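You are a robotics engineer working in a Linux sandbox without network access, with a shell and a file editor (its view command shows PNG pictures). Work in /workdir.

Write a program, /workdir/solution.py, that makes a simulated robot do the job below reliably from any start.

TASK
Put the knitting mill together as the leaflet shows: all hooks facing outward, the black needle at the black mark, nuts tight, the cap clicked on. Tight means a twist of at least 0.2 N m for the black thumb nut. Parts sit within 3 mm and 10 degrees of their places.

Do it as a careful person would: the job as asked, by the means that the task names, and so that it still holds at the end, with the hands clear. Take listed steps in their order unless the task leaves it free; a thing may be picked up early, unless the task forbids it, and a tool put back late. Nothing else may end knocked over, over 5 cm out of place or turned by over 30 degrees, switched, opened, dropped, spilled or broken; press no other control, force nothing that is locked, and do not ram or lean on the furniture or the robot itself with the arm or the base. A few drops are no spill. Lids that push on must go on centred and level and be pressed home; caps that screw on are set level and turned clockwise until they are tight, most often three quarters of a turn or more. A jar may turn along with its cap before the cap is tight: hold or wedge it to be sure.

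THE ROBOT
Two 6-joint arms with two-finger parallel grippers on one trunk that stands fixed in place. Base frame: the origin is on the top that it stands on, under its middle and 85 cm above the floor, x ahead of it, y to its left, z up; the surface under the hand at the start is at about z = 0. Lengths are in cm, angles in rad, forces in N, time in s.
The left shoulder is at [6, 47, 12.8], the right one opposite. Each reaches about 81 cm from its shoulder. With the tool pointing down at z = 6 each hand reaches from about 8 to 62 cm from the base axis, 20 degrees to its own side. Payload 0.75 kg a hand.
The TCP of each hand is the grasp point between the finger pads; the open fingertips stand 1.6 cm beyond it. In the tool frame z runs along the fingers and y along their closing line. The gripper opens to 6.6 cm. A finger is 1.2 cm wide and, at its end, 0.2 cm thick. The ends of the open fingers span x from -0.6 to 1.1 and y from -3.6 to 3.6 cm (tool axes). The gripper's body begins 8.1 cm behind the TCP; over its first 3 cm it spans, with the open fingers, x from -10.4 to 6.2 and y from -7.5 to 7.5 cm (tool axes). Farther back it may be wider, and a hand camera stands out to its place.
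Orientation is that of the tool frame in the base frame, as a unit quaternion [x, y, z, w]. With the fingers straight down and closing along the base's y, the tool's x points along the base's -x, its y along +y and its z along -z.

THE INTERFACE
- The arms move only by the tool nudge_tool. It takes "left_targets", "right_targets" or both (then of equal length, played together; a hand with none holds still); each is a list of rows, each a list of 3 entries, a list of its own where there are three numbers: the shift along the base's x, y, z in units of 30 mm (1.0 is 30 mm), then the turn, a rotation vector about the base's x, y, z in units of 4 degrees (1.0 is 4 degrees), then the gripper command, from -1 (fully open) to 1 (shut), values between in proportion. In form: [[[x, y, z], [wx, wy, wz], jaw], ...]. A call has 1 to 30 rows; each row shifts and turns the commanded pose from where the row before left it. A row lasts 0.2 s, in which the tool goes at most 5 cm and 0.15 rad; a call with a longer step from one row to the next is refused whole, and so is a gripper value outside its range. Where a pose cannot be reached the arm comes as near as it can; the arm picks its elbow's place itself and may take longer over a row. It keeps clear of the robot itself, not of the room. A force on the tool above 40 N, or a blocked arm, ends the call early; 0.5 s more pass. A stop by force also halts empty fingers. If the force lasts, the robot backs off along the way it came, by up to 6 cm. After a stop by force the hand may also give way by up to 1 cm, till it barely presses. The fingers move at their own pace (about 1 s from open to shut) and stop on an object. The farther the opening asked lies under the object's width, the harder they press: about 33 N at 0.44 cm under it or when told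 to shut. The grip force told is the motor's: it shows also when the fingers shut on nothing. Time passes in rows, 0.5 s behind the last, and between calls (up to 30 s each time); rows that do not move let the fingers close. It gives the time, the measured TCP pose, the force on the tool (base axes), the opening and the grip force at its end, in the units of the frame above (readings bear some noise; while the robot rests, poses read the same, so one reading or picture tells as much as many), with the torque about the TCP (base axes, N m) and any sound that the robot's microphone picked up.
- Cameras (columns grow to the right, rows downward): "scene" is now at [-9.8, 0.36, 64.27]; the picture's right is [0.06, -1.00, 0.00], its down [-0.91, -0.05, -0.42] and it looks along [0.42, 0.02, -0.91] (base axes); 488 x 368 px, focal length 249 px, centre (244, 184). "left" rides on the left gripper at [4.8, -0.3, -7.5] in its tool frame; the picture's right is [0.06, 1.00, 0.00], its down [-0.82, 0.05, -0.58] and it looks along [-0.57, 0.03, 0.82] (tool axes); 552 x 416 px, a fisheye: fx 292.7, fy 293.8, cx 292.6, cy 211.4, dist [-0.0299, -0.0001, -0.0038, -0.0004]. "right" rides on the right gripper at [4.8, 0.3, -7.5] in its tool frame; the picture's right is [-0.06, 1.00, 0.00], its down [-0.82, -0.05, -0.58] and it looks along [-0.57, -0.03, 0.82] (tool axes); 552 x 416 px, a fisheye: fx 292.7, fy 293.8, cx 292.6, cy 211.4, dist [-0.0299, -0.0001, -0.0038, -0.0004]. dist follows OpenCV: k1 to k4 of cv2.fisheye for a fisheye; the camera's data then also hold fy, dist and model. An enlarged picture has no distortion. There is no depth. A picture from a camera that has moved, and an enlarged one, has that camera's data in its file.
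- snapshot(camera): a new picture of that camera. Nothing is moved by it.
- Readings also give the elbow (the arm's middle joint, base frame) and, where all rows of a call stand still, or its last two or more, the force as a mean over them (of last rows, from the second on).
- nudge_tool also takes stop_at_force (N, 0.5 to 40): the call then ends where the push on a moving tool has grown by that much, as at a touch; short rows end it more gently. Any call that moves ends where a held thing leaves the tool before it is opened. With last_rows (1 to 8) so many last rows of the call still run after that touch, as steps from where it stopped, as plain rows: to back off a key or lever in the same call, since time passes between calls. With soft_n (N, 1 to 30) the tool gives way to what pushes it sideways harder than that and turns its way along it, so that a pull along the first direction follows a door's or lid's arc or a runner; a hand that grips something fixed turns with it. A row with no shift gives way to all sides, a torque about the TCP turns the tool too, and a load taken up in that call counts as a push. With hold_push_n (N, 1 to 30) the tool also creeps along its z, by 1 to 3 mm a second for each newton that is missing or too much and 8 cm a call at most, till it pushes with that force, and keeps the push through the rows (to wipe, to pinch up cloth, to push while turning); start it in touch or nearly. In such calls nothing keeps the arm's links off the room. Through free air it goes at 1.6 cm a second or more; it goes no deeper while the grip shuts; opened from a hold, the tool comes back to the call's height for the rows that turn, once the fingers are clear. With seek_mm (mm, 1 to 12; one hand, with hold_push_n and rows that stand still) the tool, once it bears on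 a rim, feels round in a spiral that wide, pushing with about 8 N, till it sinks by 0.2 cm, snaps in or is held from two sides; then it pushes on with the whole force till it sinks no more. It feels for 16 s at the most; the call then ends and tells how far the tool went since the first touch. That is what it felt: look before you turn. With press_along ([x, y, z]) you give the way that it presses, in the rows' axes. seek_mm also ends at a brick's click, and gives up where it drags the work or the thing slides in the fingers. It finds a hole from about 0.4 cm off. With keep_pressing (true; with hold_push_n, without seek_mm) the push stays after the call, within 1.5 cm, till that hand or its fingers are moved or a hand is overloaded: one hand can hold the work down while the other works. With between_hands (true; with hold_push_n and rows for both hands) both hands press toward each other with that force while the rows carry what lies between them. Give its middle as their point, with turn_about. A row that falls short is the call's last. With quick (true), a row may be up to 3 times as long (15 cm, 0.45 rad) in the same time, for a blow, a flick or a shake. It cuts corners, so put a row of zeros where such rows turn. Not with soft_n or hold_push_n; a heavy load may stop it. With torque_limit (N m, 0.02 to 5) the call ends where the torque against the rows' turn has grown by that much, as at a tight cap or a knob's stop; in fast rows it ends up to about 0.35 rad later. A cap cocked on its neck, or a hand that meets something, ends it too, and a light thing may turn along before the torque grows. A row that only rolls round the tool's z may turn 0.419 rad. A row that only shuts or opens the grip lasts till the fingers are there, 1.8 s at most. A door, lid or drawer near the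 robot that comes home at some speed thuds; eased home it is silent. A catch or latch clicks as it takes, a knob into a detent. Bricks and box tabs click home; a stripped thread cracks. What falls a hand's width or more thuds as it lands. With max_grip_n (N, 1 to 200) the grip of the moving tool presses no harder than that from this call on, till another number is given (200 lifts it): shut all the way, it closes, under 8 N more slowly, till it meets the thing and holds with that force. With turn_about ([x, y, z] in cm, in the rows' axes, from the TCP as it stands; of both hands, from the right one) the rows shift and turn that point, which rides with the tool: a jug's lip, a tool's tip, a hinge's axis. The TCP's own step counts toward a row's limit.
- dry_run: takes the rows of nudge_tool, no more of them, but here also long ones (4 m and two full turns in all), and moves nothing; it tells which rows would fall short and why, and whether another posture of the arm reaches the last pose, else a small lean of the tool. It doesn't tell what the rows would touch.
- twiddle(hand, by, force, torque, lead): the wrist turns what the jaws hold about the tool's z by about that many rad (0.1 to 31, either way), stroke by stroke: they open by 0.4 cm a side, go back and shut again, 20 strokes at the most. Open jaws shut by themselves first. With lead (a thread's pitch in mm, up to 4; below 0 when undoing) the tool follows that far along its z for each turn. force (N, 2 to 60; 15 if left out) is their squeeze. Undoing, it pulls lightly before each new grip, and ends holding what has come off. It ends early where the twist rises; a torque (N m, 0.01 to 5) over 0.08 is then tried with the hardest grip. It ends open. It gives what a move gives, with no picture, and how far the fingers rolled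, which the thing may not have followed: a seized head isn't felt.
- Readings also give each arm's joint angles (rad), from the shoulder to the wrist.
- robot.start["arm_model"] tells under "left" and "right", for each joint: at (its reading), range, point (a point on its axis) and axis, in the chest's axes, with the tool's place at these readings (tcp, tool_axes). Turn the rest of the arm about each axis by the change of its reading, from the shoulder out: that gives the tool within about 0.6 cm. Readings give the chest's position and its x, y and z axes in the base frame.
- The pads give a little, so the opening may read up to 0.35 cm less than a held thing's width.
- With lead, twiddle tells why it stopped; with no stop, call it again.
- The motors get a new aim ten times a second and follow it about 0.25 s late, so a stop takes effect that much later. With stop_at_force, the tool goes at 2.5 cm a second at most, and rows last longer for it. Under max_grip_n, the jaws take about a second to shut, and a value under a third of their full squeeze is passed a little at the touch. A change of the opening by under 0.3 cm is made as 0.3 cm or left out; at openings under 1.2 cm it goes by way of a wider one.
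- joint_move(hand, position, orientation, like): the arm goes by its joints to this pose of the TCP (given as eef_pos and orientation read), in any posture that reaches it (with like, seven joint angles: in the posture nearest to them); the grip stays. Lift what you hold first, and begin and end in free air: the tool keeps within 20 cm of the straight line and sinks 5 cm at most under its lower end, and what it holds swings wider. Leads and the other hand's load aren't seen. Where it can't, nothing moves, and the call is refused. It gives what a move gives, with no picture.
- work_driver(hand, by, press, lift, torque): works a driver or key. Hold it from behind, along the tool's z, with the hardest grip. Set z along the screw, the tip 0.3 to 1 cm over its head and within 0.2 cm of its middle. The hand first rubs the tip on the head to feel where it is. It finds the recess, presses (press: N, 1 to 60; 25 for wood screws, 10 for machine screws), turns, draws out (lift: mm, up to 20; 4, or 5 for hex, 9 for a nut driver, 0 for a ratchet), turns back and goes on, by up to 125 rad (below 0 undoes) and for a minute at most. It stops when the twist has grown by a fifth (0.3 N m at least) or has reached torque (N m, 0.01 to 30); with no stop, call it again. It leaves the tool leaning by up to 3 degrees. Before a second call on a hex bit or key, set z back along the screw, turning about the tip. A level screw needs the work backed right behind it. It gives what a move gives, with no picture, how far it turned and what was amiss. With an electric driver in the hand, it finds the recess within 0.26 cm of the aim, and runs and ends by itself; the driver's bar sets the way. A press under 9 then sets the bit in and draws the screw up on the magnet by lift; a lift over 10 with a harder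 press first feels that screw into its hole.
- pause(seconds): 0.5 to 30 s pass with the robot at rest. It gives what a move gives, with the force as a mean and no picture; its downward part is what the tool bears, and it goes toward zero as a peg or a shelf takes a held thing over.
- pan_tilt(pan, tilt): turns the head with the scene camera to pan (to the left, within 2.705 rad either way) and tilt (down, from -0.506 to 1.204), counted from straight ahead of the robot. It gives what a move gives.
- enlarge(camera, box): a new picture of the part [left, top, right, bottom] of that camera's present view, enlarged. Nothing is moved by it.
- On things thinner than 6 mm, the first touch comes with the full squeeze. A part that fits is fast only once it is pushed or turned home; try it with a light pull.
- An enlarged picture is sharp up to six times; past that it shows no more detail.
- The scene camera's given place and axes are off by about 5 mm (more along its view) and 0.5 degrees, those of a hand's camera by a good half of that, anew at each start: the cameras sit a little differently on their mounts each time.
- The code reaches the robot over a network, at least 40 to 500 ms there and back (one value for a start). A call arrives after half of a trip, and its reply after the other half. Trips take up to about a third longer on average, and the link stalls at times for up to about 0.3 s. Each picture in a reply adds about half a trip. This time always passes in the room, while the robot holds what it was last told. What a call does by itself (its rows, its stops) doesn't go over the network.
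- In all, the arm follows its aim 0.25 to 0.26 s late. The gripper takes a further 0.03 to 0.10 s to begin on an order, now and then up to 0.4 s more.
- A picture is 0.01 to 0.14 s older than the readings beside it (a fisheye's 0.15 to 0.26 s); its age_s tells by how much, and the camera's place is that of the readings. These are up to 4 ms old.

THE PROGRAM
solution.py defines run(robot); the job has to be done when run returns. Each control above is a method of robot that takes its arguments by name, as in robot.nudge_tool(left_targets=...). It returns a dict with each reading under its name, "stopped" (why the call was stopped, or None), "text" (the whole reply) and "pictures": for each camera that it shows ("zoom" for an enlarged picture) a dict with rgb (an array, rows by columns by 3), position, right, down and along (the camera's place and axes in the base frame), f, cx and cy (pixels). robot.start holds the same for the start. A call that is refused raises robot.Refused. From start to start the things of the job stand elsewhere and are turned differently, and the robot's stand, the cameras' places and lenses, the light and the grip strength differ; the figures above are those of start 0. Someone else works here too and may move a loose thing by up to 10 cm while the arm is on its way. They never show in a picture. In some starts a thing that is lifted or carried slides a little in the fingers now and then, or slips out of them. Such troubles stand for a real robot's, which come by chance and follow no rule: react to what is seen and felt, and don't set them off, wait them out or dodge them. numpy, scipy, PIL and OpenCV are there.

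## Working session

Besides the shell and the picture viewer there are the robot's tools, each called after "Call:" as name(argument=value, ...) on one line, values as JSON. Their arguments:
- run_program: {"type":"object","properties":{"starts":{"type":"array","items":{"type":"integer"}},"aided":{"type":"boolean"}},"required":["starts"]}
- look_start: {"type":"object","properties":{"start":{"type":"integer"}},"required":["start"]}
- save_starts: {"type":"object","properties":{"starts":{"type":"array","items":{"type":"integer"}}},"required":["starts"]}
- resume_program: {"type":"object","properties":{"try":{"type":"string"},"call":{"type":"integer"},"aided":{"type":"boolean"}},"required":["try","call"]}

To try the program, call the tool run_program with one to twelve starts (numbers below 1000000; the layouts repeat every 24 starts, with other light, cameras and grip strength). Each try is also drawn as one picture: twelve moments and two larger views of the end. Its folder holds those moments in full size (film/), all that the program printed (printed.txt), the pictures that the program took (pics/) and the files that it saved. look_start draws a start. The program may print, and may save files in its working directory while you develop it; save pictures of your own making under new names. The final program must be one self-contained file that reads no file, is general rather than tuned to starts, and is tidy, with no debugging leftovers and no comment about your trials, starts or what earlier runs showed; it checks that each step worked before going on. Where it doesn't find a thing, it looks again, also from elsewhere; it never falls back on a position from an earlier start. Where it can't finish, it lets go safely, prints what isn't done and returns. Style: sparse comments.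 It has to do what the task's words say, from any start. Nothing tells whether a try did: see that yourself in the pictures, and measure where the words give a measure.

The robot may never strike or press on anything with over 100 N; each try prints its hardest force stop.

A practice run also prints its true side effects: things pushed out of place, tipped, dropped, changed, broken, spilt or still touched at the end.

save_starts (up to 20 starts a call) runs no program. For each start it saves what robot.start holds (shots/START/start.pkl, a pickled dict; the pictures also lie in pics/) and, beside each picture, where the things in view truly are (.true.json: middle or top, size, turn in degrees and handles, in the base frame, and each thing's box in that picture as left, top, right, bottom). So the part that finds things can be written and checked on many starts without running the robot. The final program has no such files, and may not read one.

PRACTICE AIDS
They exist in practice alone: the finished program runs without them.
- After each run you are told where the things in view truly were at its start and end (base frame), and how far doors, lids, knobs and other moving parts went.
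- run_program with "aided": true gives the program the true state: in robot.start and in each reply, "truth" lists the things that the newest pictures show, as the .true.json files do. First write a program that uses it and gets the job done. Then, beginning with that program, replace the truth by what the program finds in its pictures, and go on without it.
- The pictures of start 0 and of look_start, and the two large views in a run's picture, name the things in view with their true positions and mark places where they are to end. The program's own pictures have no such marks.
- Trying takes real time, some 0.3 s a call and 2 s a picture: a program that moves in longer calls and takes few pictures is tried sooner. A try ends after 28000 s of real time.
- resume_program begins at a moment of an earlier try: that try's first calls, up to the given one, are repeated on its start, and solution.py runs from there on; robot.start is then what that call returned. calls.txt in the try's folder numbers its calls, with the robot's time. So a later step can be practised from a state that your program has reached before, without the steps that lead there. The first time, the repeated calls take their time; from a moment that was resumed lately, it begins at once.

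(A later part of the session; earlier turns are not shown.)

Call:
run_program(starts=[20,21,22,23,44,45,46,47,104,105,106,107])

```text
start 20: the program ran to its end; ended at 1428 s after 705 calls; force stops 0; side effects: none; picture: runs/053_start20/film.png
truly, at the start (base frame, cm): yellow gear ring middle [25.5, 34.8, 1.5], turned -19.0 degrees; teal clamp ring middle [24.8, -24.0, 1.4], turned -50.0 degrees; black hook needle middle [11.0, 21.4, 4.5], turned 180.0 degrees; blue hook needle middle [11.0, 17.8, 4.5], turned 180.0 degrees; blue hook needle middle [11.0, 14.2, 4.5], turned 180.0 degrees; blue hook needle middle [11.0, -14.2, 4.5], turned 180.0 degrees; blue hook needle middle [11.0, -17.8, 4.5], turned 180.0 degrees; blue hook needle middle [11.0, -21.4, 4.5], turned 180.0 degrees; blue hook needle middle [11.0, -25.0, 4.5], turned 180.0 degrees; blue hook needle middle [11.0, -28.6, 4.5], turned 180.0 degrees; blue hook needle middle [11.0, -32.2, 4.5], turned 180.0 degrees; blue hook needle middle [11.0, 32.2, 4.5], turned 180.0 degrees; blue hook needle middle [11.0, 28.6, 4.5], turned 180.0 degrees; blue hook needle middle [11.0, 25.0, 4.5], turned 180.0 degrees; white crank wheel middle [10.9, -2.8, 4.2], turned -90.0 degrees; green yarn guide middle [19.6, 14.8, 1.5], turned -74.0 degrees
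truly, at the end (base frame, cm): yellow gear ring middle [23.7, 0.1, 3.0], turned -101.0 degrees; teal clamp ring middle [23.9, 0.1, 4.4], turned -62.0 degrees; black hook needle middle [18.7, 0.3, 8.1], turned 178.0 degrees; blue hook needle middle [26.5, 4.4, 8.1], turned 58.0 degrees; blue hook needle middle [28.2, 2.5, 8.1], turned 28.0 degrees; blue hook needle middle [28.9, 0.0, 8.1], turned -2.0 degrees; blue hook needle middle [28.1, -2.6, 8.1], turned -32.0 degrees; blue hook needle middle [26.2, -4.3, 8.1], turned -62.0 degrees; blue hook needle middle [23.7, -4.9, 8.1], turned -92.0 degrees; blue hook needle middle [21.2, -4.2, 8.1], turned -122.0 degrees; blue hook needle middle [19.4, -2.3, 8.1], turned -152.0 degrees; blue hook needle middle [19.5, 2.8, 8.1], turned 148.0 degrees; blue hook needle middle [21.4, 4.6, 8.1], turned 118.0 degrees; blue hook needle middle [24.0, 5.1, 8.1], turned 88.0 degrees; white crank wheel middle [17.6, -6.8, 5.6], turned -92.0 degrees; green yarn guide middle [19.7, 14.9, 1.5], turned -76.0 degrees
Stopped: the green yarn guide could not be fitted.
Not fitted: green yarn guide

start 21: the program ran to its end; ended at 1362 s after 700 calls; force stops 0; side effects: none; picture: runs/053_start21/film.png
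truly, at the start (base frame, cm): yellow gear ring middle [23.6, 37.7, 1.3], turned -101.0 degrees; teal clamp ring middle [24.8, -24.0, 1.4], turned -50.0 degrees; black hook needle middle [11.0, 21.4, 4.5], turned -180.0 degrees; blue hook needle middle [11.0, 17.8, 4.5], turned -180.0 degrees; blue hook needle middle [11.0, 14.2, 4.5], turned -180.0 degrees; blue hook needle middle [11.0, -14.2, 4.5], turned -180.0 degrees; blue hook needle middle [11.0, -17.8, 4.5], turned -180.0 degrees; blue hook needle middle [11.0, -21.4, 4.5], turned -180.0 degrees; blue hook needle middle [11.0, -25.0, 4.5], turned -180.0 degrees; blue hook needle middle [11.0, -28.6, 4.5], turned -180.0 degrees; blue hook needle middle [11.0, -32.2, 4.5], turned -180.0 degrees; blue hook needle middle [11.0, 32.2, 4.5], turned -180.0 degrees; blue hook needle middle [11.0, 28.6, 4.5], turned -180.0 degrees; blue hook needle middle [11.0, 25.0, 4.5], turned -180.0 degrees; white crank wheel middle [10.9, -2.8, 4.2], turned -90.0 degrees; green yarn guide middle [28.3, 18.5, 1.5], turned 116.0 degrees
truly, at the end (base frame, cm): yellow gear ring middle [23.7, 0.4, 3.0], turned 177.0 degrees; teal clamp ring middle [23.8, 0.5, 4.4], turned -61.0 degrees; black hook needle middle [18.7, 0.5, 8.1], turned 178.0 degrees; blue hook needle middle [26.3, 4.7, 8.1], turned 58.0 degrees; blue hook needle middle [28.2, 2.8, 8.1], turned 28.0 degrees; blue hook needle middle [28.8, 0.3, 8.1], turned -2.0 degrees; blue hook needle middle [28.0, -2.2, 8.1], turned -31.0 degrees; blue hook needle middle [26.2, -4.0, 8.1], turned -61.0 degrees; blue hook needle middle [23.7, -4.6, 8.1], turned -91.0 degrees; blue hook needle middle [21.1, -3.8, 8.1], turned -122.0 degrees; blue hook needle middle [19.3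, -2.0, 8.1], turned -152.0 degrees; blue hook needle middle [19.5, 3.1, 8.1], turned 149.0 degrees; blue hook needle middle [21.4, 4.9, 8.1], turned 118.0 degrees; blue hook needle middle [23.9, 5.4, 8.1], turned 89.0 degrees; white crank wheel middle [17.6, -6.5, 5.6], turned -92.0 degrees; green yarn guide middle [30.2, 4.7, 6.6], turned 34.0 degrees
The mill is put together.

start 22: the program ran to its end; ended at 2192 s after 1258 calls; force stops 0; side effects: none; picture: runs/053_start22/film.png
truly, at the start (base frame, cm): yellow gear ring middle [28.4, 32.4, 1.5], turned 177.0 degrees; teal clamp ring middle [24.8, -24.0, 1.4], turned -50.0 degrees; black hook needle middle [11.0, 21.4, 4.5], turned -180.0 degrees; blue hook needle middle [11.0, 17.8, 4.5], turned -180.0 degrees; blue hook needle middle [11.0, 14.2, 4.5], turned -180.0 degrees; blue hook needle middle [11.0, -14.2, 4.5], turned -180.0 degrees; blue hook needle middle [11.0, -17.8, 4.5], turned -180.0 degrees; blue hook needle middle [11.0, -21.4, 4.5], turned -180.0 degrees; blue hook needle middle [11.0, -25.0, 4.5], turned -180.0 degrees; blue hook needle middle [11.0, -28.6, 4.5], turned -180.0 degrees; blue hook needle middle [11.0, -32.2, 4.5], turned -180.0 degrees; blue hook needle middle [11.0, 32.2, 4.5], turned -180.0 degrees; blue hook needle middle [11.0, 28.6, 4.5], turned -180.0 degrees; blue hook needle middle [11.0, 25.0, 4.5], turned -180.0 degrees; white crank wheel middle [10.9, -2.8, 4.2], turned -90.0 degrees; green yarn guide middle [40.5, 20.9, 0.6], turned -162.0 degrees
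truly, at the end (base frame, cm): yellow gear ring middle [23.9, 0.1, 3.0], turned 75.0 degrees; teal clamp ring middle [24.0, 0.0, 4.4], turned -61.0 degrees; black hook needle middle [18.9, 0.2, 8.1], turned 179.0 degrees; blue hook needle middle [26.5, 4.5, 8.1], turned 59.0 degrees; blue hook needle middle [28.3, 2.6, 8.1], turned 29.0 degrees; blue hook needle middle [28.9, 0.0, 8.1], turned -1.0 degrees; blue hook needle middle [28.3, -2.5, 8.1], turned -31.0 degrees; blue hook needle middle [26.4, -4.2, 8.1], turned -61.0 degrees; blue hook needle middle [23.8, -5.0, 8.1], turned -91.0 degrees; blue hook needle middle [21.3, -4.2, 8.1], turned -120.0 degrees; blue hook needle middle [19.5, -2.3, 8.1], turned -150.0 degrees; blue hook needle middle [19.6, 2.7, 8.1], turned 149.0 degrees; blue hook needle middle [21.4, 4.6, 8.1], turned 119.0 degrees; blue hook needle middle [24.0, 5.2, 8.1], turned 89.0 degrees; white crank wheel middle [17.8, -7.0, 5.6], turned -94.0 degrees; green yarn guide middle [40.5, 20.9, 0.6], turned -162.0 degrees
Stopped: the orange row counter could not be fitted.
Not fitted: orange row counter, green yarn guide

start 23: the program ran to its end; ended at 1172 s after 699 calls; force stops 0; side effects: none; picture: runs/053_start23/film.png
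truly, at the start (base frame, cm): yellow gear ring middle [31.7, 34.1, 1.3], turned 120.0 degrees; teal clamp ring middle [24.8, -24.0, 1.4], turned -50.0 degrees; black hook needle middle [11.0, 21.4, 4.5], turned -180.0 degrees; blue hook needle middle [11.0, 17.8, 4.5], turned -180.0 degrees; blue hook needle middle [11.0, 14.2, 4.5], turned -180.0 degrees; blue hook needle middle [11.0, -14.2, 4.5], turned -180.0 degrees; blue hook needle middle [11.0, -17.8, 4.5], turned -180.0 degrees; blue hook needle middle [11.0, -21.4, 4.5], turned -180.0 degrees; blue hook needle middle [11.0, -25.0, 4.5], turned -180.0 degrees; blue hook needle middle [11.0, -28.6, 4.5], turned -180.0 degrees; blue hook needle middle [11.0, -32.2, 4.5], turned -180.0 degrees; blue hook needle middle [11.0, 32.2, 4.5], turned -180.0 degrees; blue hook needle middle [11.0, 28.6, 4.5], turned -180.0 degrees; blue hook needle middle [11.0, 25.0, 4.5], turned -180.0 degrees; white crank wheel middle [10.9, -2.8, 4.2], turned -90.0 degrees; green yarn guide middle [34.5, 20.7, 1.1], turned 26.0 degrees
truly, at the end (base frame, cm): yellow gear ring middle [24.0, 0.1, 3.0], turned 119.0 degrees; teal clamp ring middle [24.0, 0.1, 4.4], turned -62.0 degrees; black hook needle middle [18.9, 0.2, 8.1], turned 178.0 degrees; blue hook needle middle [26.6, 4.3, 8.1], turned 58.0 degrees; blue hook needle middle [28.4, 2.4, 8.1], turned 28.0 degrees; blue hook needle middle [29.0, -0.1, 8.1], turned -2.0 degrees; blue hook needle middle [28.2, -2.7, 8.1], turned -32.0 degrees; blue hook needle middle [26.2, -4.4, 8.1], turned -62.0 degrees; blue hook needle middle [23.7, -5.0, 8.1], turned -93.0 degrees; blue hook needle middle [21.2, -4.3, 8.1], turned -122.0 degrees; blue hook needle middle [19.4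, -2.3, 8.1], turned -153.0 degrees; blue hook needle middle [19.6, 2.8, 8.1], turned 147.0 degrees; blue hook needle middle [21.6, 4.6, 8.1], turned 118.0 degrees; blue hook needle middle [24.1, 5.1, 8.1], turned 88.0 degrees; white crank wheel middle [17.6, -6.9, 5.6], turned -95.0 degrees; green yarn guide middle [30.3, 4.1, 6.5], turned 33.0 degrees
The mill is put together.

start 44: the program ran to its end; ended at 1464 s after 703 calls; force stops 0; side effects: none; picture: runs/053_start44/film.png
truly, at the start (base frame, cm): yellow gear ring middle [25.5, 34.8, 1.5], turned -19.0 degrees; teal clamp ring middle [24.8, -24.0, 1.4], turned -50.0 degrees; black hook needle middle [11.0, 21.4, 4.5], turned 180.0 degrees; blue hook needle middle [11.0, 17.8, 4.5], turned 180.0 degrees; blue hook needle middle [11.0, 14.2, 4.5], turned 180.0 degrees; blue hook needle middle [11.0, -14.2, 4.5], turned 180.0 degrees; blue hook needle middle [11.0, -17.8, 4.5], turned 180.0 degrees; blue hook needle middle [11.0, -21.4, 4.5], turned 180.0 degrees; blue hook needle middle [11.0, -25.0, 4.5], turned 180.0 degrees; blue hook needle middle [11.0, -28.6, 4.5], turned 180.0 degrees; blue hook needle middle [11.0, -32.2, 4.5], turned 180.0 degrees; blue hook needle middle [11.0, 32.2, 4.5], turned 180.0 degrees; blue hook needle middle [11.0, 28.6, 4.5], turned 180.0 degrees; blue hook needle middle [11.0, 25.0, 4.5], turned 180.0 degrees; white crank wheel middle [10.9, -2.8, 4.2], turned -90.0 degrees; green yarn guide middle [19.6, 14.8, 1.5], turned -74.0 degrees
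truly, at the end (base frame, cm): yellow gear ring middle [23.7, 0.1, 3.0], turned -100.0 degrees; teal clamp ring middle [23.7, 0.1, 4.4], turned -62.0 degrees; black hook needle middle [18.6, 0.4, 8.1], turned 178.0 degrees; blue hook needle middle [26.4, 4.5, 8.1], turned 58.0 degrees; blue hook needle middle [28.1, 2.6, 8.1], turned 28.0 degrees; blue hook needle middle [28.7, 0.0, 8.1], turned -2.0 degrees; blue hook needle middle [28.0, -2.5, 8.1], turned -32.0 degrees; blue hook needle middle [26.1, -4.3, 8.1], turned -62.0 degrees; blue hook needle middle [23.6, -4.9, 8.1], turned -92.0 degrees; blue hook needle middle [21.0, -4.1, 8.1], turned -122.0 degrees; blue hook needle middle [19.3, -2.2, 8.1], turned -152.0 degrees; blue hook needle middle [19.4, 2.8, 8.1], turned 148.0 degrees; blue hook needle middle [21.3, 4.6, 8.1], turned 118.0 degrees; blue hook needle middle [23.8, 5.3, 8.1], turned 88.0 degrees; white crank wheel middle [17.4, -6.8, 5.6], turned -93.0 degrees; green yarn guide middle [19.6, 14.9, 1.5], turned -77.0 degrees
Stopped: the green yarn guide could not be fitted.
Not fitted: green yarn guide

start 45: the program ran to its end; ended at 1134 s after 683 calls; force stops 0; side effects: none; picture: runs/053_start45/film.png
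truly, at the start (base frame, cm): yellow gear ring middle [23.6, 37.7, 1.3], turned -101.0 degrees; teal clamp ring middle [24.8, -24.0, 1.4], turned -50.0 degrees; black hook needle middle [11.0, 21.4, 4.5], turned -180.0 degrees; blue hook needle middle [11.0, 17.8, 4.5], turned -180.0 degrees; blue hook needle middle [11.0, 14.2, 4.5], turned -180.0 degrees; blue hook needle middle [11.0, -25.0, 4.5], turned -180.0 degrees; blue hook needle middle [11.0, -28.6, 4.5], turned -180.0 degrees; blue hook needle middle [11.0, -32.2, 4.5], turned -180.0 degrees; blue hook needle middle [11.0, 32.2, 4.5], turned -180.0 degrees; blue hook needle middle [11.0, 28.6, 4.5], turned -180.0 degrees; blue hook needle middle [11.0, 25.0, 4.5], turned -180.0 degrees; white crank wheel middle [10.9, -2.8, 4.2], turned -90.0 degrees; green yarn guide middle [28.3, 18.5, 1.5], turned 116.0 degrees; orange row counter middle [16.2, 24.8, 2.0], turned 3.0 degrees; black thumb nut middle [11.1, 9.2, 1.7], turned -90.0 degrees; black thumb nut middle [11.1, 4.0, 1.7], turned -90.0 degrees
truly, at the end (base frame, cm): yellow gear ring middle [23.8, 0.2, 3.0], turned 177.0 degrees; teal clamp ring middle [23.8, 0.1, 4.4], turned -62.0 degrees; black hook needle middle [18.8, 0.3, 8.1], turned 178.0 degrees; blue hook needle middle [26.4, 4.4, 8.1], turned 58.0 degrees; blue hook needle middle [28.2, 2.5, 8.1], turned 28.0 degrees; blue hook needle middle [28.8, -0.1, 8.1], turned -2.0 degrees; blue hook needle middle [28.1, -2.5, 8.1], turned -32.0 degrees; blue hook needle middle [26.2, -4.3, 8.1], turned -62.0 degrees; blue hook needle middle [23.7, -4.9, 8.1], turned -92.0 degrees; blue hook needle middle [21.1, -4.2, 8.1], turned -122.0 degrees; blue hook needle middle [19.4, -2.2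, 8.1], turned -152.0 degrees; blue hook needle middle [19.5, 2.8, 8.1], turned 148.0 degrees; blue hook needle middle [21.4, 4.5, 8.1], turned 118.0 degrees; blue hook needle middle [23.9, 5.1, 8.1], turned 88.0 degrees; white crank wheel middle [17.6, -6.9, 5.6], turned -92.0 degrees; green yarn guide middle [30.1, 4.2, 6.5], turned 33.0 degrees
truly, parts that move: eyelet press lever turns from 0 (shut) to 50 (open) degrees: -0 at the start, -0 to -0 on the way, -0 at the end
The mill is put together.

start 46: the program ran to its end; ended at 2758 s after 1671 calls; force stops 2, the hardest at 43 N; side effects: none; picture: runs/053_start46/film.png
truly, at the start (base frame, cm): yellow gear ring middle [28.4, 32.4, 1.5], turned 177.0 degrees; teal clamp ring middle [24.8, -24.0, 1.4], turned -50.0 degrees; black hook needle middle [11.0, 21.4, 4.5], turned -180.0 degrees; blue hook needle middle [11.0, 17.8, 4.5], turned -180.0 degrees; blue hook needle middle [11.0, 14.2, 4.5], turned -180.0 degrees; blue hook needle middle [11.0, -21.4, 4.5], turned -180.0 degrees; blue hook needle middle [11.0, -25.0, 4.5], turned -180.0 degrees; blue hook needle middle [11.0, -28.6, 4.5], turned -180.0 degrees; blue hook needle middle [11.0, -32.2, 4.5], turned -180.0 degrees; blue hook needle middle [11.0, 32.2, 4.5], turned -180.0 degrees; blue hook needle middle [11.0, 28.6, 4.5], turned -180.0 degrees; blue hook needle middle [11.0, 25.0, 4.5], turned -180.0 degrees; white crank wheel middle [10.9, -2.8, 4.2], turned -90.0 degrees; green yarn guide middle [40.5, 20.9, 0.6], turned -162.0 degrees; orange row counter middle [5.7, 34.2, 1.0], turned 96.0 degrees; black thumb nut middle [11.1, 9.2, 1.7], turned -90.0 degrees
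truly, at the end (base frame, cm): yellow gear ring middle [23.7, -0.4, 3.0], turned 74.0 degrees; teal clamp ring middle [23.7, -0.2, 4.4], turned -63.0 degrees; black hook needle middle [18.6, 0.0, 8.1], turned 177.0 degrees; blue hook needle middle [26.5, 3.8, 8.1], turned 56.0 degrees; blue hook needle middle [28.2, 1.9, 8.1], turned 26.0 degrees; blue hook needle middle [28.8, -0.7, 8.1], turned -4.0 degrees; blue hook needle middle [27.9, -3.1, 8.1], turned -34.0 degrees; blue hook needle middle [26.0, -4.8, 8.1], turned -63.0 degrees; blue hook needle middle [23.4, -5.3, 8.1], turned -93.0 degrees; blue hook needle middle [21.0, -4.6, 8.1], turned -124.0 degrees; blue hook needle middle [19.2, -2.6, 8.1], turned -154.0 degrees; blue hook needle middle [19.5, 2.4, 8.1], turned 147.0 degrees; blue hook needle middle [21.5, 4.2, 8.1], turned 117.0 degrees; blue hook needle middle [24.0, 4.7, 8.1], turned 87.0 degrees; white crank wheel middle [17.3, -7.0, 5.6], turned -96.0 degrees; green yarn guide middle [40.5, 20.9, 0.6], turned -162.0 degrees
truly, parts that move: eyelet press lever turns from 0 (shut) to 50 (open) degrees: -0 at the start, -0 to -0 on the way, -0 at the end; eyelet press ram slides from 0 (shut) to 22 (open) mm: 0 at the start, 0 to 0 on the way, 0 at the end; work table third drawer slides from 0 (shut) to 296 (open) mm: 0 at the start, 0 to 0 on the way, 0 at the end; label printer power switch turns from -7 (shut) to 7 (open) degrees: -7 at the start, -7 to -7 on the way, -7 at the end; label printer print button slides from 0 (shut) to 2 (open) mm: -0 at the start, -0 to -0 on the way, -0 at the end; work table second drawer slides from 0 (shut) to 296 (open) mm: 0 at the start, 0 to 0 on the way, 0 at the end; parcel scale tare button slides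 from 0 (shut) to 2 (open) mm: -0 at the start, -0 to -0 on the way, -0 at the end
Stopped: the orange row counter could not be fitted.
Not fitted: orange row counter, green yarn guide

start 47: the program ran to its end; ended at 1325 s after 682 calls; force stops 0; side effects: none; picture: runs/053_start47/film.png
truly, at the start (base frame, cm): yellow gear ring middle [31.7, 34.1, 1.3], turned 120.0 degrees; teal clamp ring middle [24.8, -24.0, 1.4], turned -50.0 degrees; black hook needle middle [11.0, 21.4, 4.5], turned -180.0 degrees; blue hook needle middle [11.0, 17.8, 4.5], turned -180.0 degrees; blue hook needle middle [11.0, 14.2, 4.5], turned -180.0 degrees; blue hook needle middle [11.0, -14.2, 4.5], turned -180.0 degrees; blue hook needle middle [11.0, -17.8, 4.5], turned -180.0 degrees; blue hook needle middle [11.0, -21.4, 4.5], turned -180.0 degrees; blue hook needle middle [11.0, -25.0, 4.5], turned -180.0 degrees; blue hook needle middle [11.0, -28.6, 4.5], turned -180.0 degrees; blue hook needle middle [11.0, -32.2, 4.5], turned -180.0 degrees; blue hook needle middle [11.0, 32.2, 4.5], turned -180.0 degrees; blue hook needle middle [11.0, 28.6, 4.5], turned -180.0 degrees; blue hook needle middle [11.0, 25.0, 4.5], turned -180.0 degrees; white crank wheel middle [10.9, -2.8, 4.2], turned -90.0 degrees; green yarn guide middle [34.5, 20.7, 1.1], turned 26.0 degrees
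truly, at the end (base frame, cm): yellow gear ring middle [23.7, -0.1, 3.0], turned 17.0 degrees; teal clamp ring middle [23.8, -0.2, 4.4], turned -63.0 degrees; black hook needle middle [18.7, 0.1, 8.1], turned 177.0 degrees; blue hook needle middle [26.4, 4.1, 8.1], turned 57.0 degrees; blue hook needle middle [28.2, 2.1, 8.1], turned 27.0 degrees; blue hook needle middle [28.7, -0.4, 8.1], turned -3.0 degrees; blue hook needle middle [27.9, -2.9, 8.1], turned -33.0 degrees; blue hook needle middle [26.1, -4.6, 8.1], turned -63.0 degrees; blue hook needle middle [23.5, -5.2, 8.1], turned -93.0 degrees; blue hook needle middle [21.1, -4.4, 8.1], turned -123.0 degrees; blue hook needle middle [19.2, -2.5, 8.1], turned -153.0 degrees; blue hook needle middle [19.5, 2.6, 8.1], turned 148.0 degrees; blue hook needle middle [21.4, 4.3, 8.1], turned 118.0 degrees; blue hook needle middle [24.0, 4.9, 8.1], turned 87.0 degrees; white crank wheel middle [17.5, -7.0, 5.6], turned -92.0 degrees; green yarn guide middle [30.1, 3.9, 6.5], turned 32.0 degrees
The mill is put together.

start 104: the program ran to its end; ended at 1212 s after 717 calls; force stops 0; side effects: none; picture: runs/053_start104/film.png
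truly, at the start (base frame, cm): yellow gear ring middle [33.0, 32.5, 1.3], turned 67.0 degrees; teal clamp ring middle [24.8, -24.0, 1.4], turned -50.0 degrees; black hook needle middle [11.0, 21.4, 4.5], turned -180.0 degrees; blue hook needle middle [11.0, 17.8, 4.5], turned -180.0 degrees; blue hook needle middle [11.0, 14.2, 4.5], turned -180.0 degrees; blue hook needle middle [11.0, -17.8, 4.5], turned -180.0 degrees; blue hook needle middle [11.0, -21.4, 4.5], turned -180.0 degrees; blue hook needle middle [11.0, -25.0, 4.5], turned -180.0 degrees; blue hook needle middle [11.0, -28.6, 4.5], turned -180.0 degrees; blue hook needle middle [11.0, -32.2, 4.5], turned -180.0 degrees; blue hook needle middle [11.0, 32.2, 4.5], turned -180.0 degrees; blue hook needle middle [11.0, 28.6, 4.5], turned -180.0 degrees; blue hook needle middle [11.0, 25.0, 4.5], turned -180.0 degrees; white crank wheel middle [10.9, -2.8, 4.2], turned -90.0 degrees; green yarn guide middle [19.2, 17.4, 1.5], turned 124.0 degrees; orange row counter middle [2.3, 30.5, 1.1], turned -87.0 degrees
truly, at the end (base frame, cm): yellow gear ring middle [23.7, -0.2, 3.0], turned 66.0 degrees; teal clamp ring middle [23.6, -0.1, 4.4], turned -62.0 degrees; black hook needle middle [18.6, 0.0, 8.1], turned 178.0 degrees; blue hook needle middle [26.3, 4.1, 8.1], turned 58.0 degrees; blue hook needle middle [28.1, 2.2, 8.1], turned 27.0 degrees; blue hook needle middle [28.7, -0.4, 8.1], turned -2.0 degrees; blue hook needle middle [27.9, -2.9, 8.1], turned -32.0 degrees; blue hook needle middle [26.0, -4.6, 8.1], turned -62.0 degrees; blue hook needle middle [23.5, -5.1, 8.1], turned -92.0 degrees; blue hook needle middle [21.0, -4.5, 8.1], turned -122.0 degrees; blue hook needle middle [19.2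, -2.5, 8.1], turned -152.0 degrees; blue hook needle middle [19.4, 2.5, 8.1], turned 148.0 degrees; blue hook needle middle [21.3, 4.3, 8.1], turned 118.0 degrees; blue hook needle middle [23.8, 4.9, 8.1], turned 88.0 degrees; white crank wheel middle [17.4, -7.0, 5.6], turned -92.0 degrees; green yarn guide middle [30.1, 4.0, 6.6], turned 33.0 degrees
The mill is put together.

start 105: the program ran to its end; ended at 1331 s after 801 calls; force stops 0; side effects: none; picture: runs/053_start105/film.png
truly, at the start (base frame, cm): yellow gear ring middle [24.7, 36.7, 1.3], turned 17.0 degrees; teal clamp ring middle [24.8, -24.0, 1.4], turned -50.0 degrees; black hook needle middle [11.0, 21.4, 4.5], turned 180.0 degrees; blue hook needle middle [11.0, 17.8, 4.5], turned 180.0 degrees; blue hook needle middle [11.0, 14.2, 4.5], turned 180.0 degrees; blue hook needle middle [11.0, -25.0, 4.5], turned 180.0 degrees; blue hook needle middle [11.0, -28.6, 4.5], turned 180.0 degrees; blue hook needle middle [11.0, -32.2, 4.5], turned 180.0 degrees; blue hook needle middle [11.0, 32.2, 4.5], turned 180.0 degrees; blue hook needle middle [11.0, 28.6, 4.5], turned 180.0 degrees; blue hook needle middle [11.0, 25.0, 4.5], turned 180.0 degrees; white crank wheel middle [10.9, -2.8, 4.2], turned -90.0 degrees; green yarn guide middle [27.0, 20.9, 1.5], turned -62.0 degrees; orange row counter middle [1.1, 33.2, 1.1], turned 61.0 degrees; black thumb nut middle [11.1, 9.2, 1.7], turned -90.0 degrees; black thumb nut middle [11.1, 4.0, 1.7], turned -90.0 degrees
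truly, at the end (base frame, cm): yellow gear ring middle [23.8, 0.5, 3.0], turned -65.0 degrees; teal clamp ring middle [23.8, 0.6, 4.4], turned -63.0 degrees; black hook needle middle [18.8, 0.7, 8.1], turned 178.0 degrees; blue hook needle middle [26.5, 4.7, 8.1], turned 57.0 degrees; blue hook needle middle [28.3, 2.8, 8.1], turned 27.0 degrees; blue hook needle middle [28.9, 0.2, 8.1], turned -3.0 degrees; blue hook needle middle [28.0, -2.3, 8.1], turned -33.0 degrees; blue hook needle middle [26.1, -4.1, 8.1], turned -62.0 degrees; blue hook needle middle [23.6, -4.5, 8.1], turned -93.0 degrees; blue hook needle middle [21.1, -3.8, 8.1], turned -123.0 degrees; blue hook needle middle [19.3, -1.8, 8.1], turned -153.0 degrees; blue hook needle middle [19.6, 3.1, 8.1], turned 147.0 degrees; blue hook needle middle [21.5, 4.9, 8.1], turned 117.0 degrees; blue hook needle middle [24.1, 5.5, 8.1], turned 87.0 degrees; white crank wheel middle [17.5, -6.3, 5.6], turned -93.0 degrees; green yarn guide middle [30.3, 4.6, 6.6], turned 32.0 degrees
The mill is put together.

start 106: the program ran to its end; ended at 1386 s after 755 calls; force stops 0; side effects: none; picture: runs/053_start106/film.png
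truly, at the start (base frame, cm): yellow gear ring middle [29.9, 29.2, 1.6], turned 166.0 degrees; teal clamp ring middle [24.8, -24.0, 1.4], turned -50.0 degrees; black hook needle middle [11.0, 21.4, 4.5], turned 180.0 degrees; blue hook needle middle [11.0, 17.8, 4.5], turned 180.0 degrees; blue hook needle middle [11.0, 14.2, 4.5], turned 180.0 degrees; blue hook needle middle [11.0, -14.2, 4.5], turned 180.0 degrees; blue hook needle middle [11.0, -17.8, 4.5], turned 180.0 degrees; blue hook needle middle [11.0, -21.4, 4.5], turned 180.0 degrees; blue hook needle middle [11.0, -25.0, 4.5], turned 180.0 degrees; blue hook needle middle [11.0, -28.6, 4.5], turned 180.0 degrees; blue hook needle middle [11.0, -32.2, 4.5], turned 180.0 degrees; blue hook needle middle [11.0, 32.2, 4.5], turned 180.0 degrees; blue hook needle middle [11.0, 28.6, 4.5], turned 180.0 degrees; blue hook needle middle [11.0, 25.0, 4.5], turned 180.0 degrees; white crank wheel middle [10.9, -2.8, 4.2], turned -90.0 degrees; green yarn guide middle [35.3, -7.6, 1.2], turned -14.0 degrees
truly, at the end (base frame, cm): yellow gear ring middle [23.9, 0.2, 3.0], turned 86.0 degrees; teal clamp ring middle [24.0, 0.1, 4.4], turned -61.0 degrees; black hook needle middle [18.9, 0.3, 8.1], turned 179.0 degrees; blue hook needle middle [26.5, 4.5, 8.1], turned 59.0 degrees; blue hook needle middle [28.4, 2.6, 8.1], turned 29.0 degrees; blue hook needle middle [29.0, 0.0, 8.1], turned -1.0 degrees; blue hook needle middle [28.3, -2.4, 8.1], turned -31.0 degrees; blue hook needle middle [26.4, -4.2, 8.1], turned -61.0 degrees; blue hook needle middle [23.9, -4.8, 8.1], turned -91.0 degrees; blue hook needle middle [21.4, -4.1, 8.1], turned -121.0 degrees; blue hook needle middle [19.5, -2.3, 8.1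], turned -151.0 degrees; blue hook needle middle [19.6, 2.8, 8.1], turned 149.0 degrees; blue hook needle middle [21.5, 4.5, 8.1], turned 119.0 degrees; blue hook needle middle [24.0, 5.2, 8.1], turned 89.0 degrees; white crank wheel middle [17.8, -6.9, 5.6], turned -92.0 degrees; green yarn guide middle [30.3, 4.4, 6.6], turned 34.0 degrees
The mill is put together.

start 107: the program ran to its end; ended at 1161 s after 739 calls; force stops 0; side effects: none; picture: runs/053_start107/film.png
truly, at the start (base frame, cm): yellow gear ring middle [27.4, 31.6, 1.6], turned -136.0 degrees; teal clamp ring middle [24.8, -24.0, 1.4], turned -50.0 degrees; black hook needle middle [11.0, 21.4, 4.5], turned 180.0 degrees; blue hook needle middle [11.0, 17.8, 4.5], turned 180.0 degrees; blue hook needle middle [11.0, 14.2, 4.5], turned 180.0 degrees; blue hook needle middle [11.0, -14.2, 4.5], turned 180.0 degrees; blue hook needle middle [11.0, -17.8, 4.5], turned 180.0 degrees; blue hook needle middle [11.0, -21.4, 4.5], turned 180.0 degrees; blue hook needle middle [11.0, -25.0, 4.5], turned 180.0 degrees; blue hook needle middle [11.0, -28.6, 4.5], turned 180.0 degrees; blue hook needle middle [11.0, -32.2, 4.5], turned 180.0 degrees; blue hook needle middle [11.0, 32.2, 4.5], turned 180.0 degrees; blue hook needle middle [11.0, 28.6, 4.5], turned 180.0 degrees; blue hook needle middle [11.0, 25.0, 4.5], turned 180.0 degrees; white crank wheel middle [10.9, -2.8, 4.2], turned -90.0 degrees; green yarn guide middle [39.1, 19.5, 0.6], turned 148.0 degrees
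truly, at the end (base frame, cm): yellow gear ring middle [23.3, -0.3, 3.0], turned 142.0 degrees; teal clamp ring middle [23.4, -0.2, 4.4], turned -64.0 degrees; black hook needle middle [18.4, 0.0, 8.1], turned 176.0 degrees; blue hook needle middle [26.2, 3.9, 8.1], turned 56.0 degrees; blue hook needle middle [27.9, 1.9, 8.1], turned 26.0 degrees; blue hook needle middle [28.4, -0.6, 8.1], turned -5.0 degrees; blue hook needle middle [27.5, -3.1, 8.1], turned -35.0 degrees; blue hook needle middle [25.6, -4.8, 8.1], turned -64.0 degrees; blue hook needle middle [23.0, -5.3, 8.1], turned -94.0 degrees; blue hook needle middle [20.6, -4.5, 8.1], turned -124.0 degrees; blue hook needle middle [18.9, -2.5, 8.1], turned -154.0 degrees; blue hook needle middle [19.2, 2.5, 8.1], turned 146.0 degrees; blue hook needle middle [21.2, 4.2, 8.1], turned 116.0 degrees; blue hook needle middle [23.8, 4.7, 8.1], turned 86.0 degrees; white crank wheel middle [16.9, -7.0, 5.6], turned -94.0 degrees; green yarn guide middle [29.9, 3.6, 6.5], turned 31.0 degrees
The mill is put together.
```

```bash
cd /workdir && ls runs/053_start20 && ls runs/053_start20/pics | tail -60 | tr '\n' ' ' && tail -70 runs/053_start20/calls.txt | cut -c1-170; ls exp tools tmp | head -150 | tr '\n' ' '; cat mk.sh; cat exp/e22.py
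```

```text
calls.txt
film
film.png
pics
printed.txt
solution.py
733_scene.json 733_scene.png 734_zoom.json 734_zoom.png 735_zoom.json 735_zoom.png 736_zoom.json 736_zoom.png 737_zoom.json 737_zoom.png 738_zoom.json 738_zoom.png 739_scene.json 739_scene.png 740_zoom.json 740_zoom.png 741_zoom.json 741_zoom.png 742_zoom.json 742_zoom.png 743_zoom.json 743_zoom.png 744_zoom.json 744_zoom.png 745_scene.json 745_scene.png 746_zoom.json 746_zoom.png 747_zoom.json 747_zoom.png 748_zoom.json 748_zoom.png 749_zoom.json 749_zoom.png 750_zoom.json 750_zoom.png 751_scene.json 751_scene.png 752_zoom.json 752_zoom.png 753_zoom.json 753_zoom.png 754_zoom.json 754_zoom.png 755_zoom.json 755_zoom.png 756_zoom.json 756_zoom.png 757_scene.json 757_scene.png 758_zoom.json 758_zoom.png 759_zoom.json 759_zoom.png 760_zoom.json 760_zoom.png 761_zoom.json 761_zoom.png 762_zoom.json 762_zoom.png 636 1107.9 s enlarge
637 1109.8 s nudge_tool
638 1111.1 s nudge_tool
639 1112.6 s nudge_tool
640 1113.7 s nudge_tool
641 1115.5 s nudge_tool
642 1119.8 s nudge_tool
643 1120.0 s snapshot
644 1120.3 s enlarge
645 1122.5 s nudge_tool
646 1123.8 s nudge_tool
647 1125.2 s nudge_tool
648 1126.5 s nudge_tool
649 1127.8 s nudge_tool
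650 1128.8 s nudge_tool
651 1129.9 s nudge_tool
652 1131.8 s nudge_tool
653 1132.0 s enlarge
654 1163.1 s nudge_tool
655 1164.2 s nudge_tool
656 1165.9 s nudge_tool
657 1171.0 s nudge_tool
658 1171.2 s snapshot
659 1171.4 s enlarge
660 1171.8 s enlarge
661 1175.2 s enlarge
662 1175.5 s enlarge
663 1176.6 s enlarge
664 1206.9 s snapshot
665 1207.1 s enlarge
666 1207.5 s enlarge
667 1210.8 s enlarge
668 1211.1 s enlarge
669 1212.5 s enlarge
670 1242.8 s snapshot
671 1243.0 s enlarge
672 1243.3 s enlarge
673 1246.8 s enlarge
674 1247.1 s enlarge
675 1248.4 s enlarge
676 1278.7 s snapshot
677 1278.9 s enlarge
678 1279.3 s enlarge
679 1282.7 s enlarge
680 1283.0 s enlarge
681 1284.3 s enlarge
682 1314.5 s snapshot
683 1314.8 s enlarge
684 1315.1 s enlarge
685 1318.5 s enlarge
686 1318.8 s enlarge
687 1320.1 s enlarge
688 1350.4 s snapshot
689 1350.6 s enlarge
690 1351.0 s enlarge
691 1354.3 s enlarge
692 1354.6 s enlarge
693 1355.7 s enlarge
694 1386.0 s snapshot
695 1386.2 s enlarge
696 1386.5 s enlarge
697 1389.9 s enlarge
698 1390.2 s enlarge
699 1391.6 s enlarge
700 1421.9 s snapshot
701 1422.1 s enlarge
702 1422.5 s enlarge
703 1425.9 s enlarge
704 1426.2 s enlarge
705 1427.8 s enlarge
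exp: base.py drop.py e10.py e11.py e12.py e14.py e15.py e16.py e17.py e19.py e20.py e21.py e22.py e23.py e26.py e28.py e30.py e31.py e32.py e33.py e34.py e35.py e36.py e37.py e40.py e41.py kin0.py log.py  tmp: a.py a1.py a10.py a2.py a3.py a4.py a5.py a6.py a7.py a8.py a9.py b1.py b2.py c1.py c2.py d1.py d2.py d3.py d4.py d5.py det.py dr.sh e.py ed.py ed1.py ed2.py ed3.py ed4.py ed5.py ed6.py final_053.py final_raw.py fitparts.py g1.py g2.py g3.py g4.py g5.py g6.py h1.py h2.py k1.py k2.py lean0.py lean1.py lean2.py m.png m1.png m2.png mill.pkl n1.py n2.py nut.py o1.py o2.py o3.py o4.py orange.pkl p1.py p10.py p2.py p3.py p31.py p4.py plan.py plan2.py rev.py slots.pkl src020 src_027 src_030 src_036 src_038 src_042 src_043 src_046 src_047 src_048 src_052 stall.py stall2.py stat.py stiff.py sum.sh v.py v1.py v35.png v36.png v37.png v38.png v51.py v58.py v60.py v65.py v68.png v70.png v79.py y.py  tools: common.py dev.py g1.py g2.py g3.py g4.py kin.py lag.py lagfit.py mock.py mont.py sub.py #!/bin/bash
cd /workdir; cat src/*.py exp/log.py "$1" > solution.py; python3 -c "import ast;ast.parse(open('solution.py').read())"
def body(B,robot):
    B.prepare()
    B.assemble()
    say('DONE',len(B.open_seats()),B.clicked(),'t',robot.t,'calls',robot.n)
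    B.scene();B.scene(B.mill[:3,3]+4*Z,4)
run=guarded(body)
```

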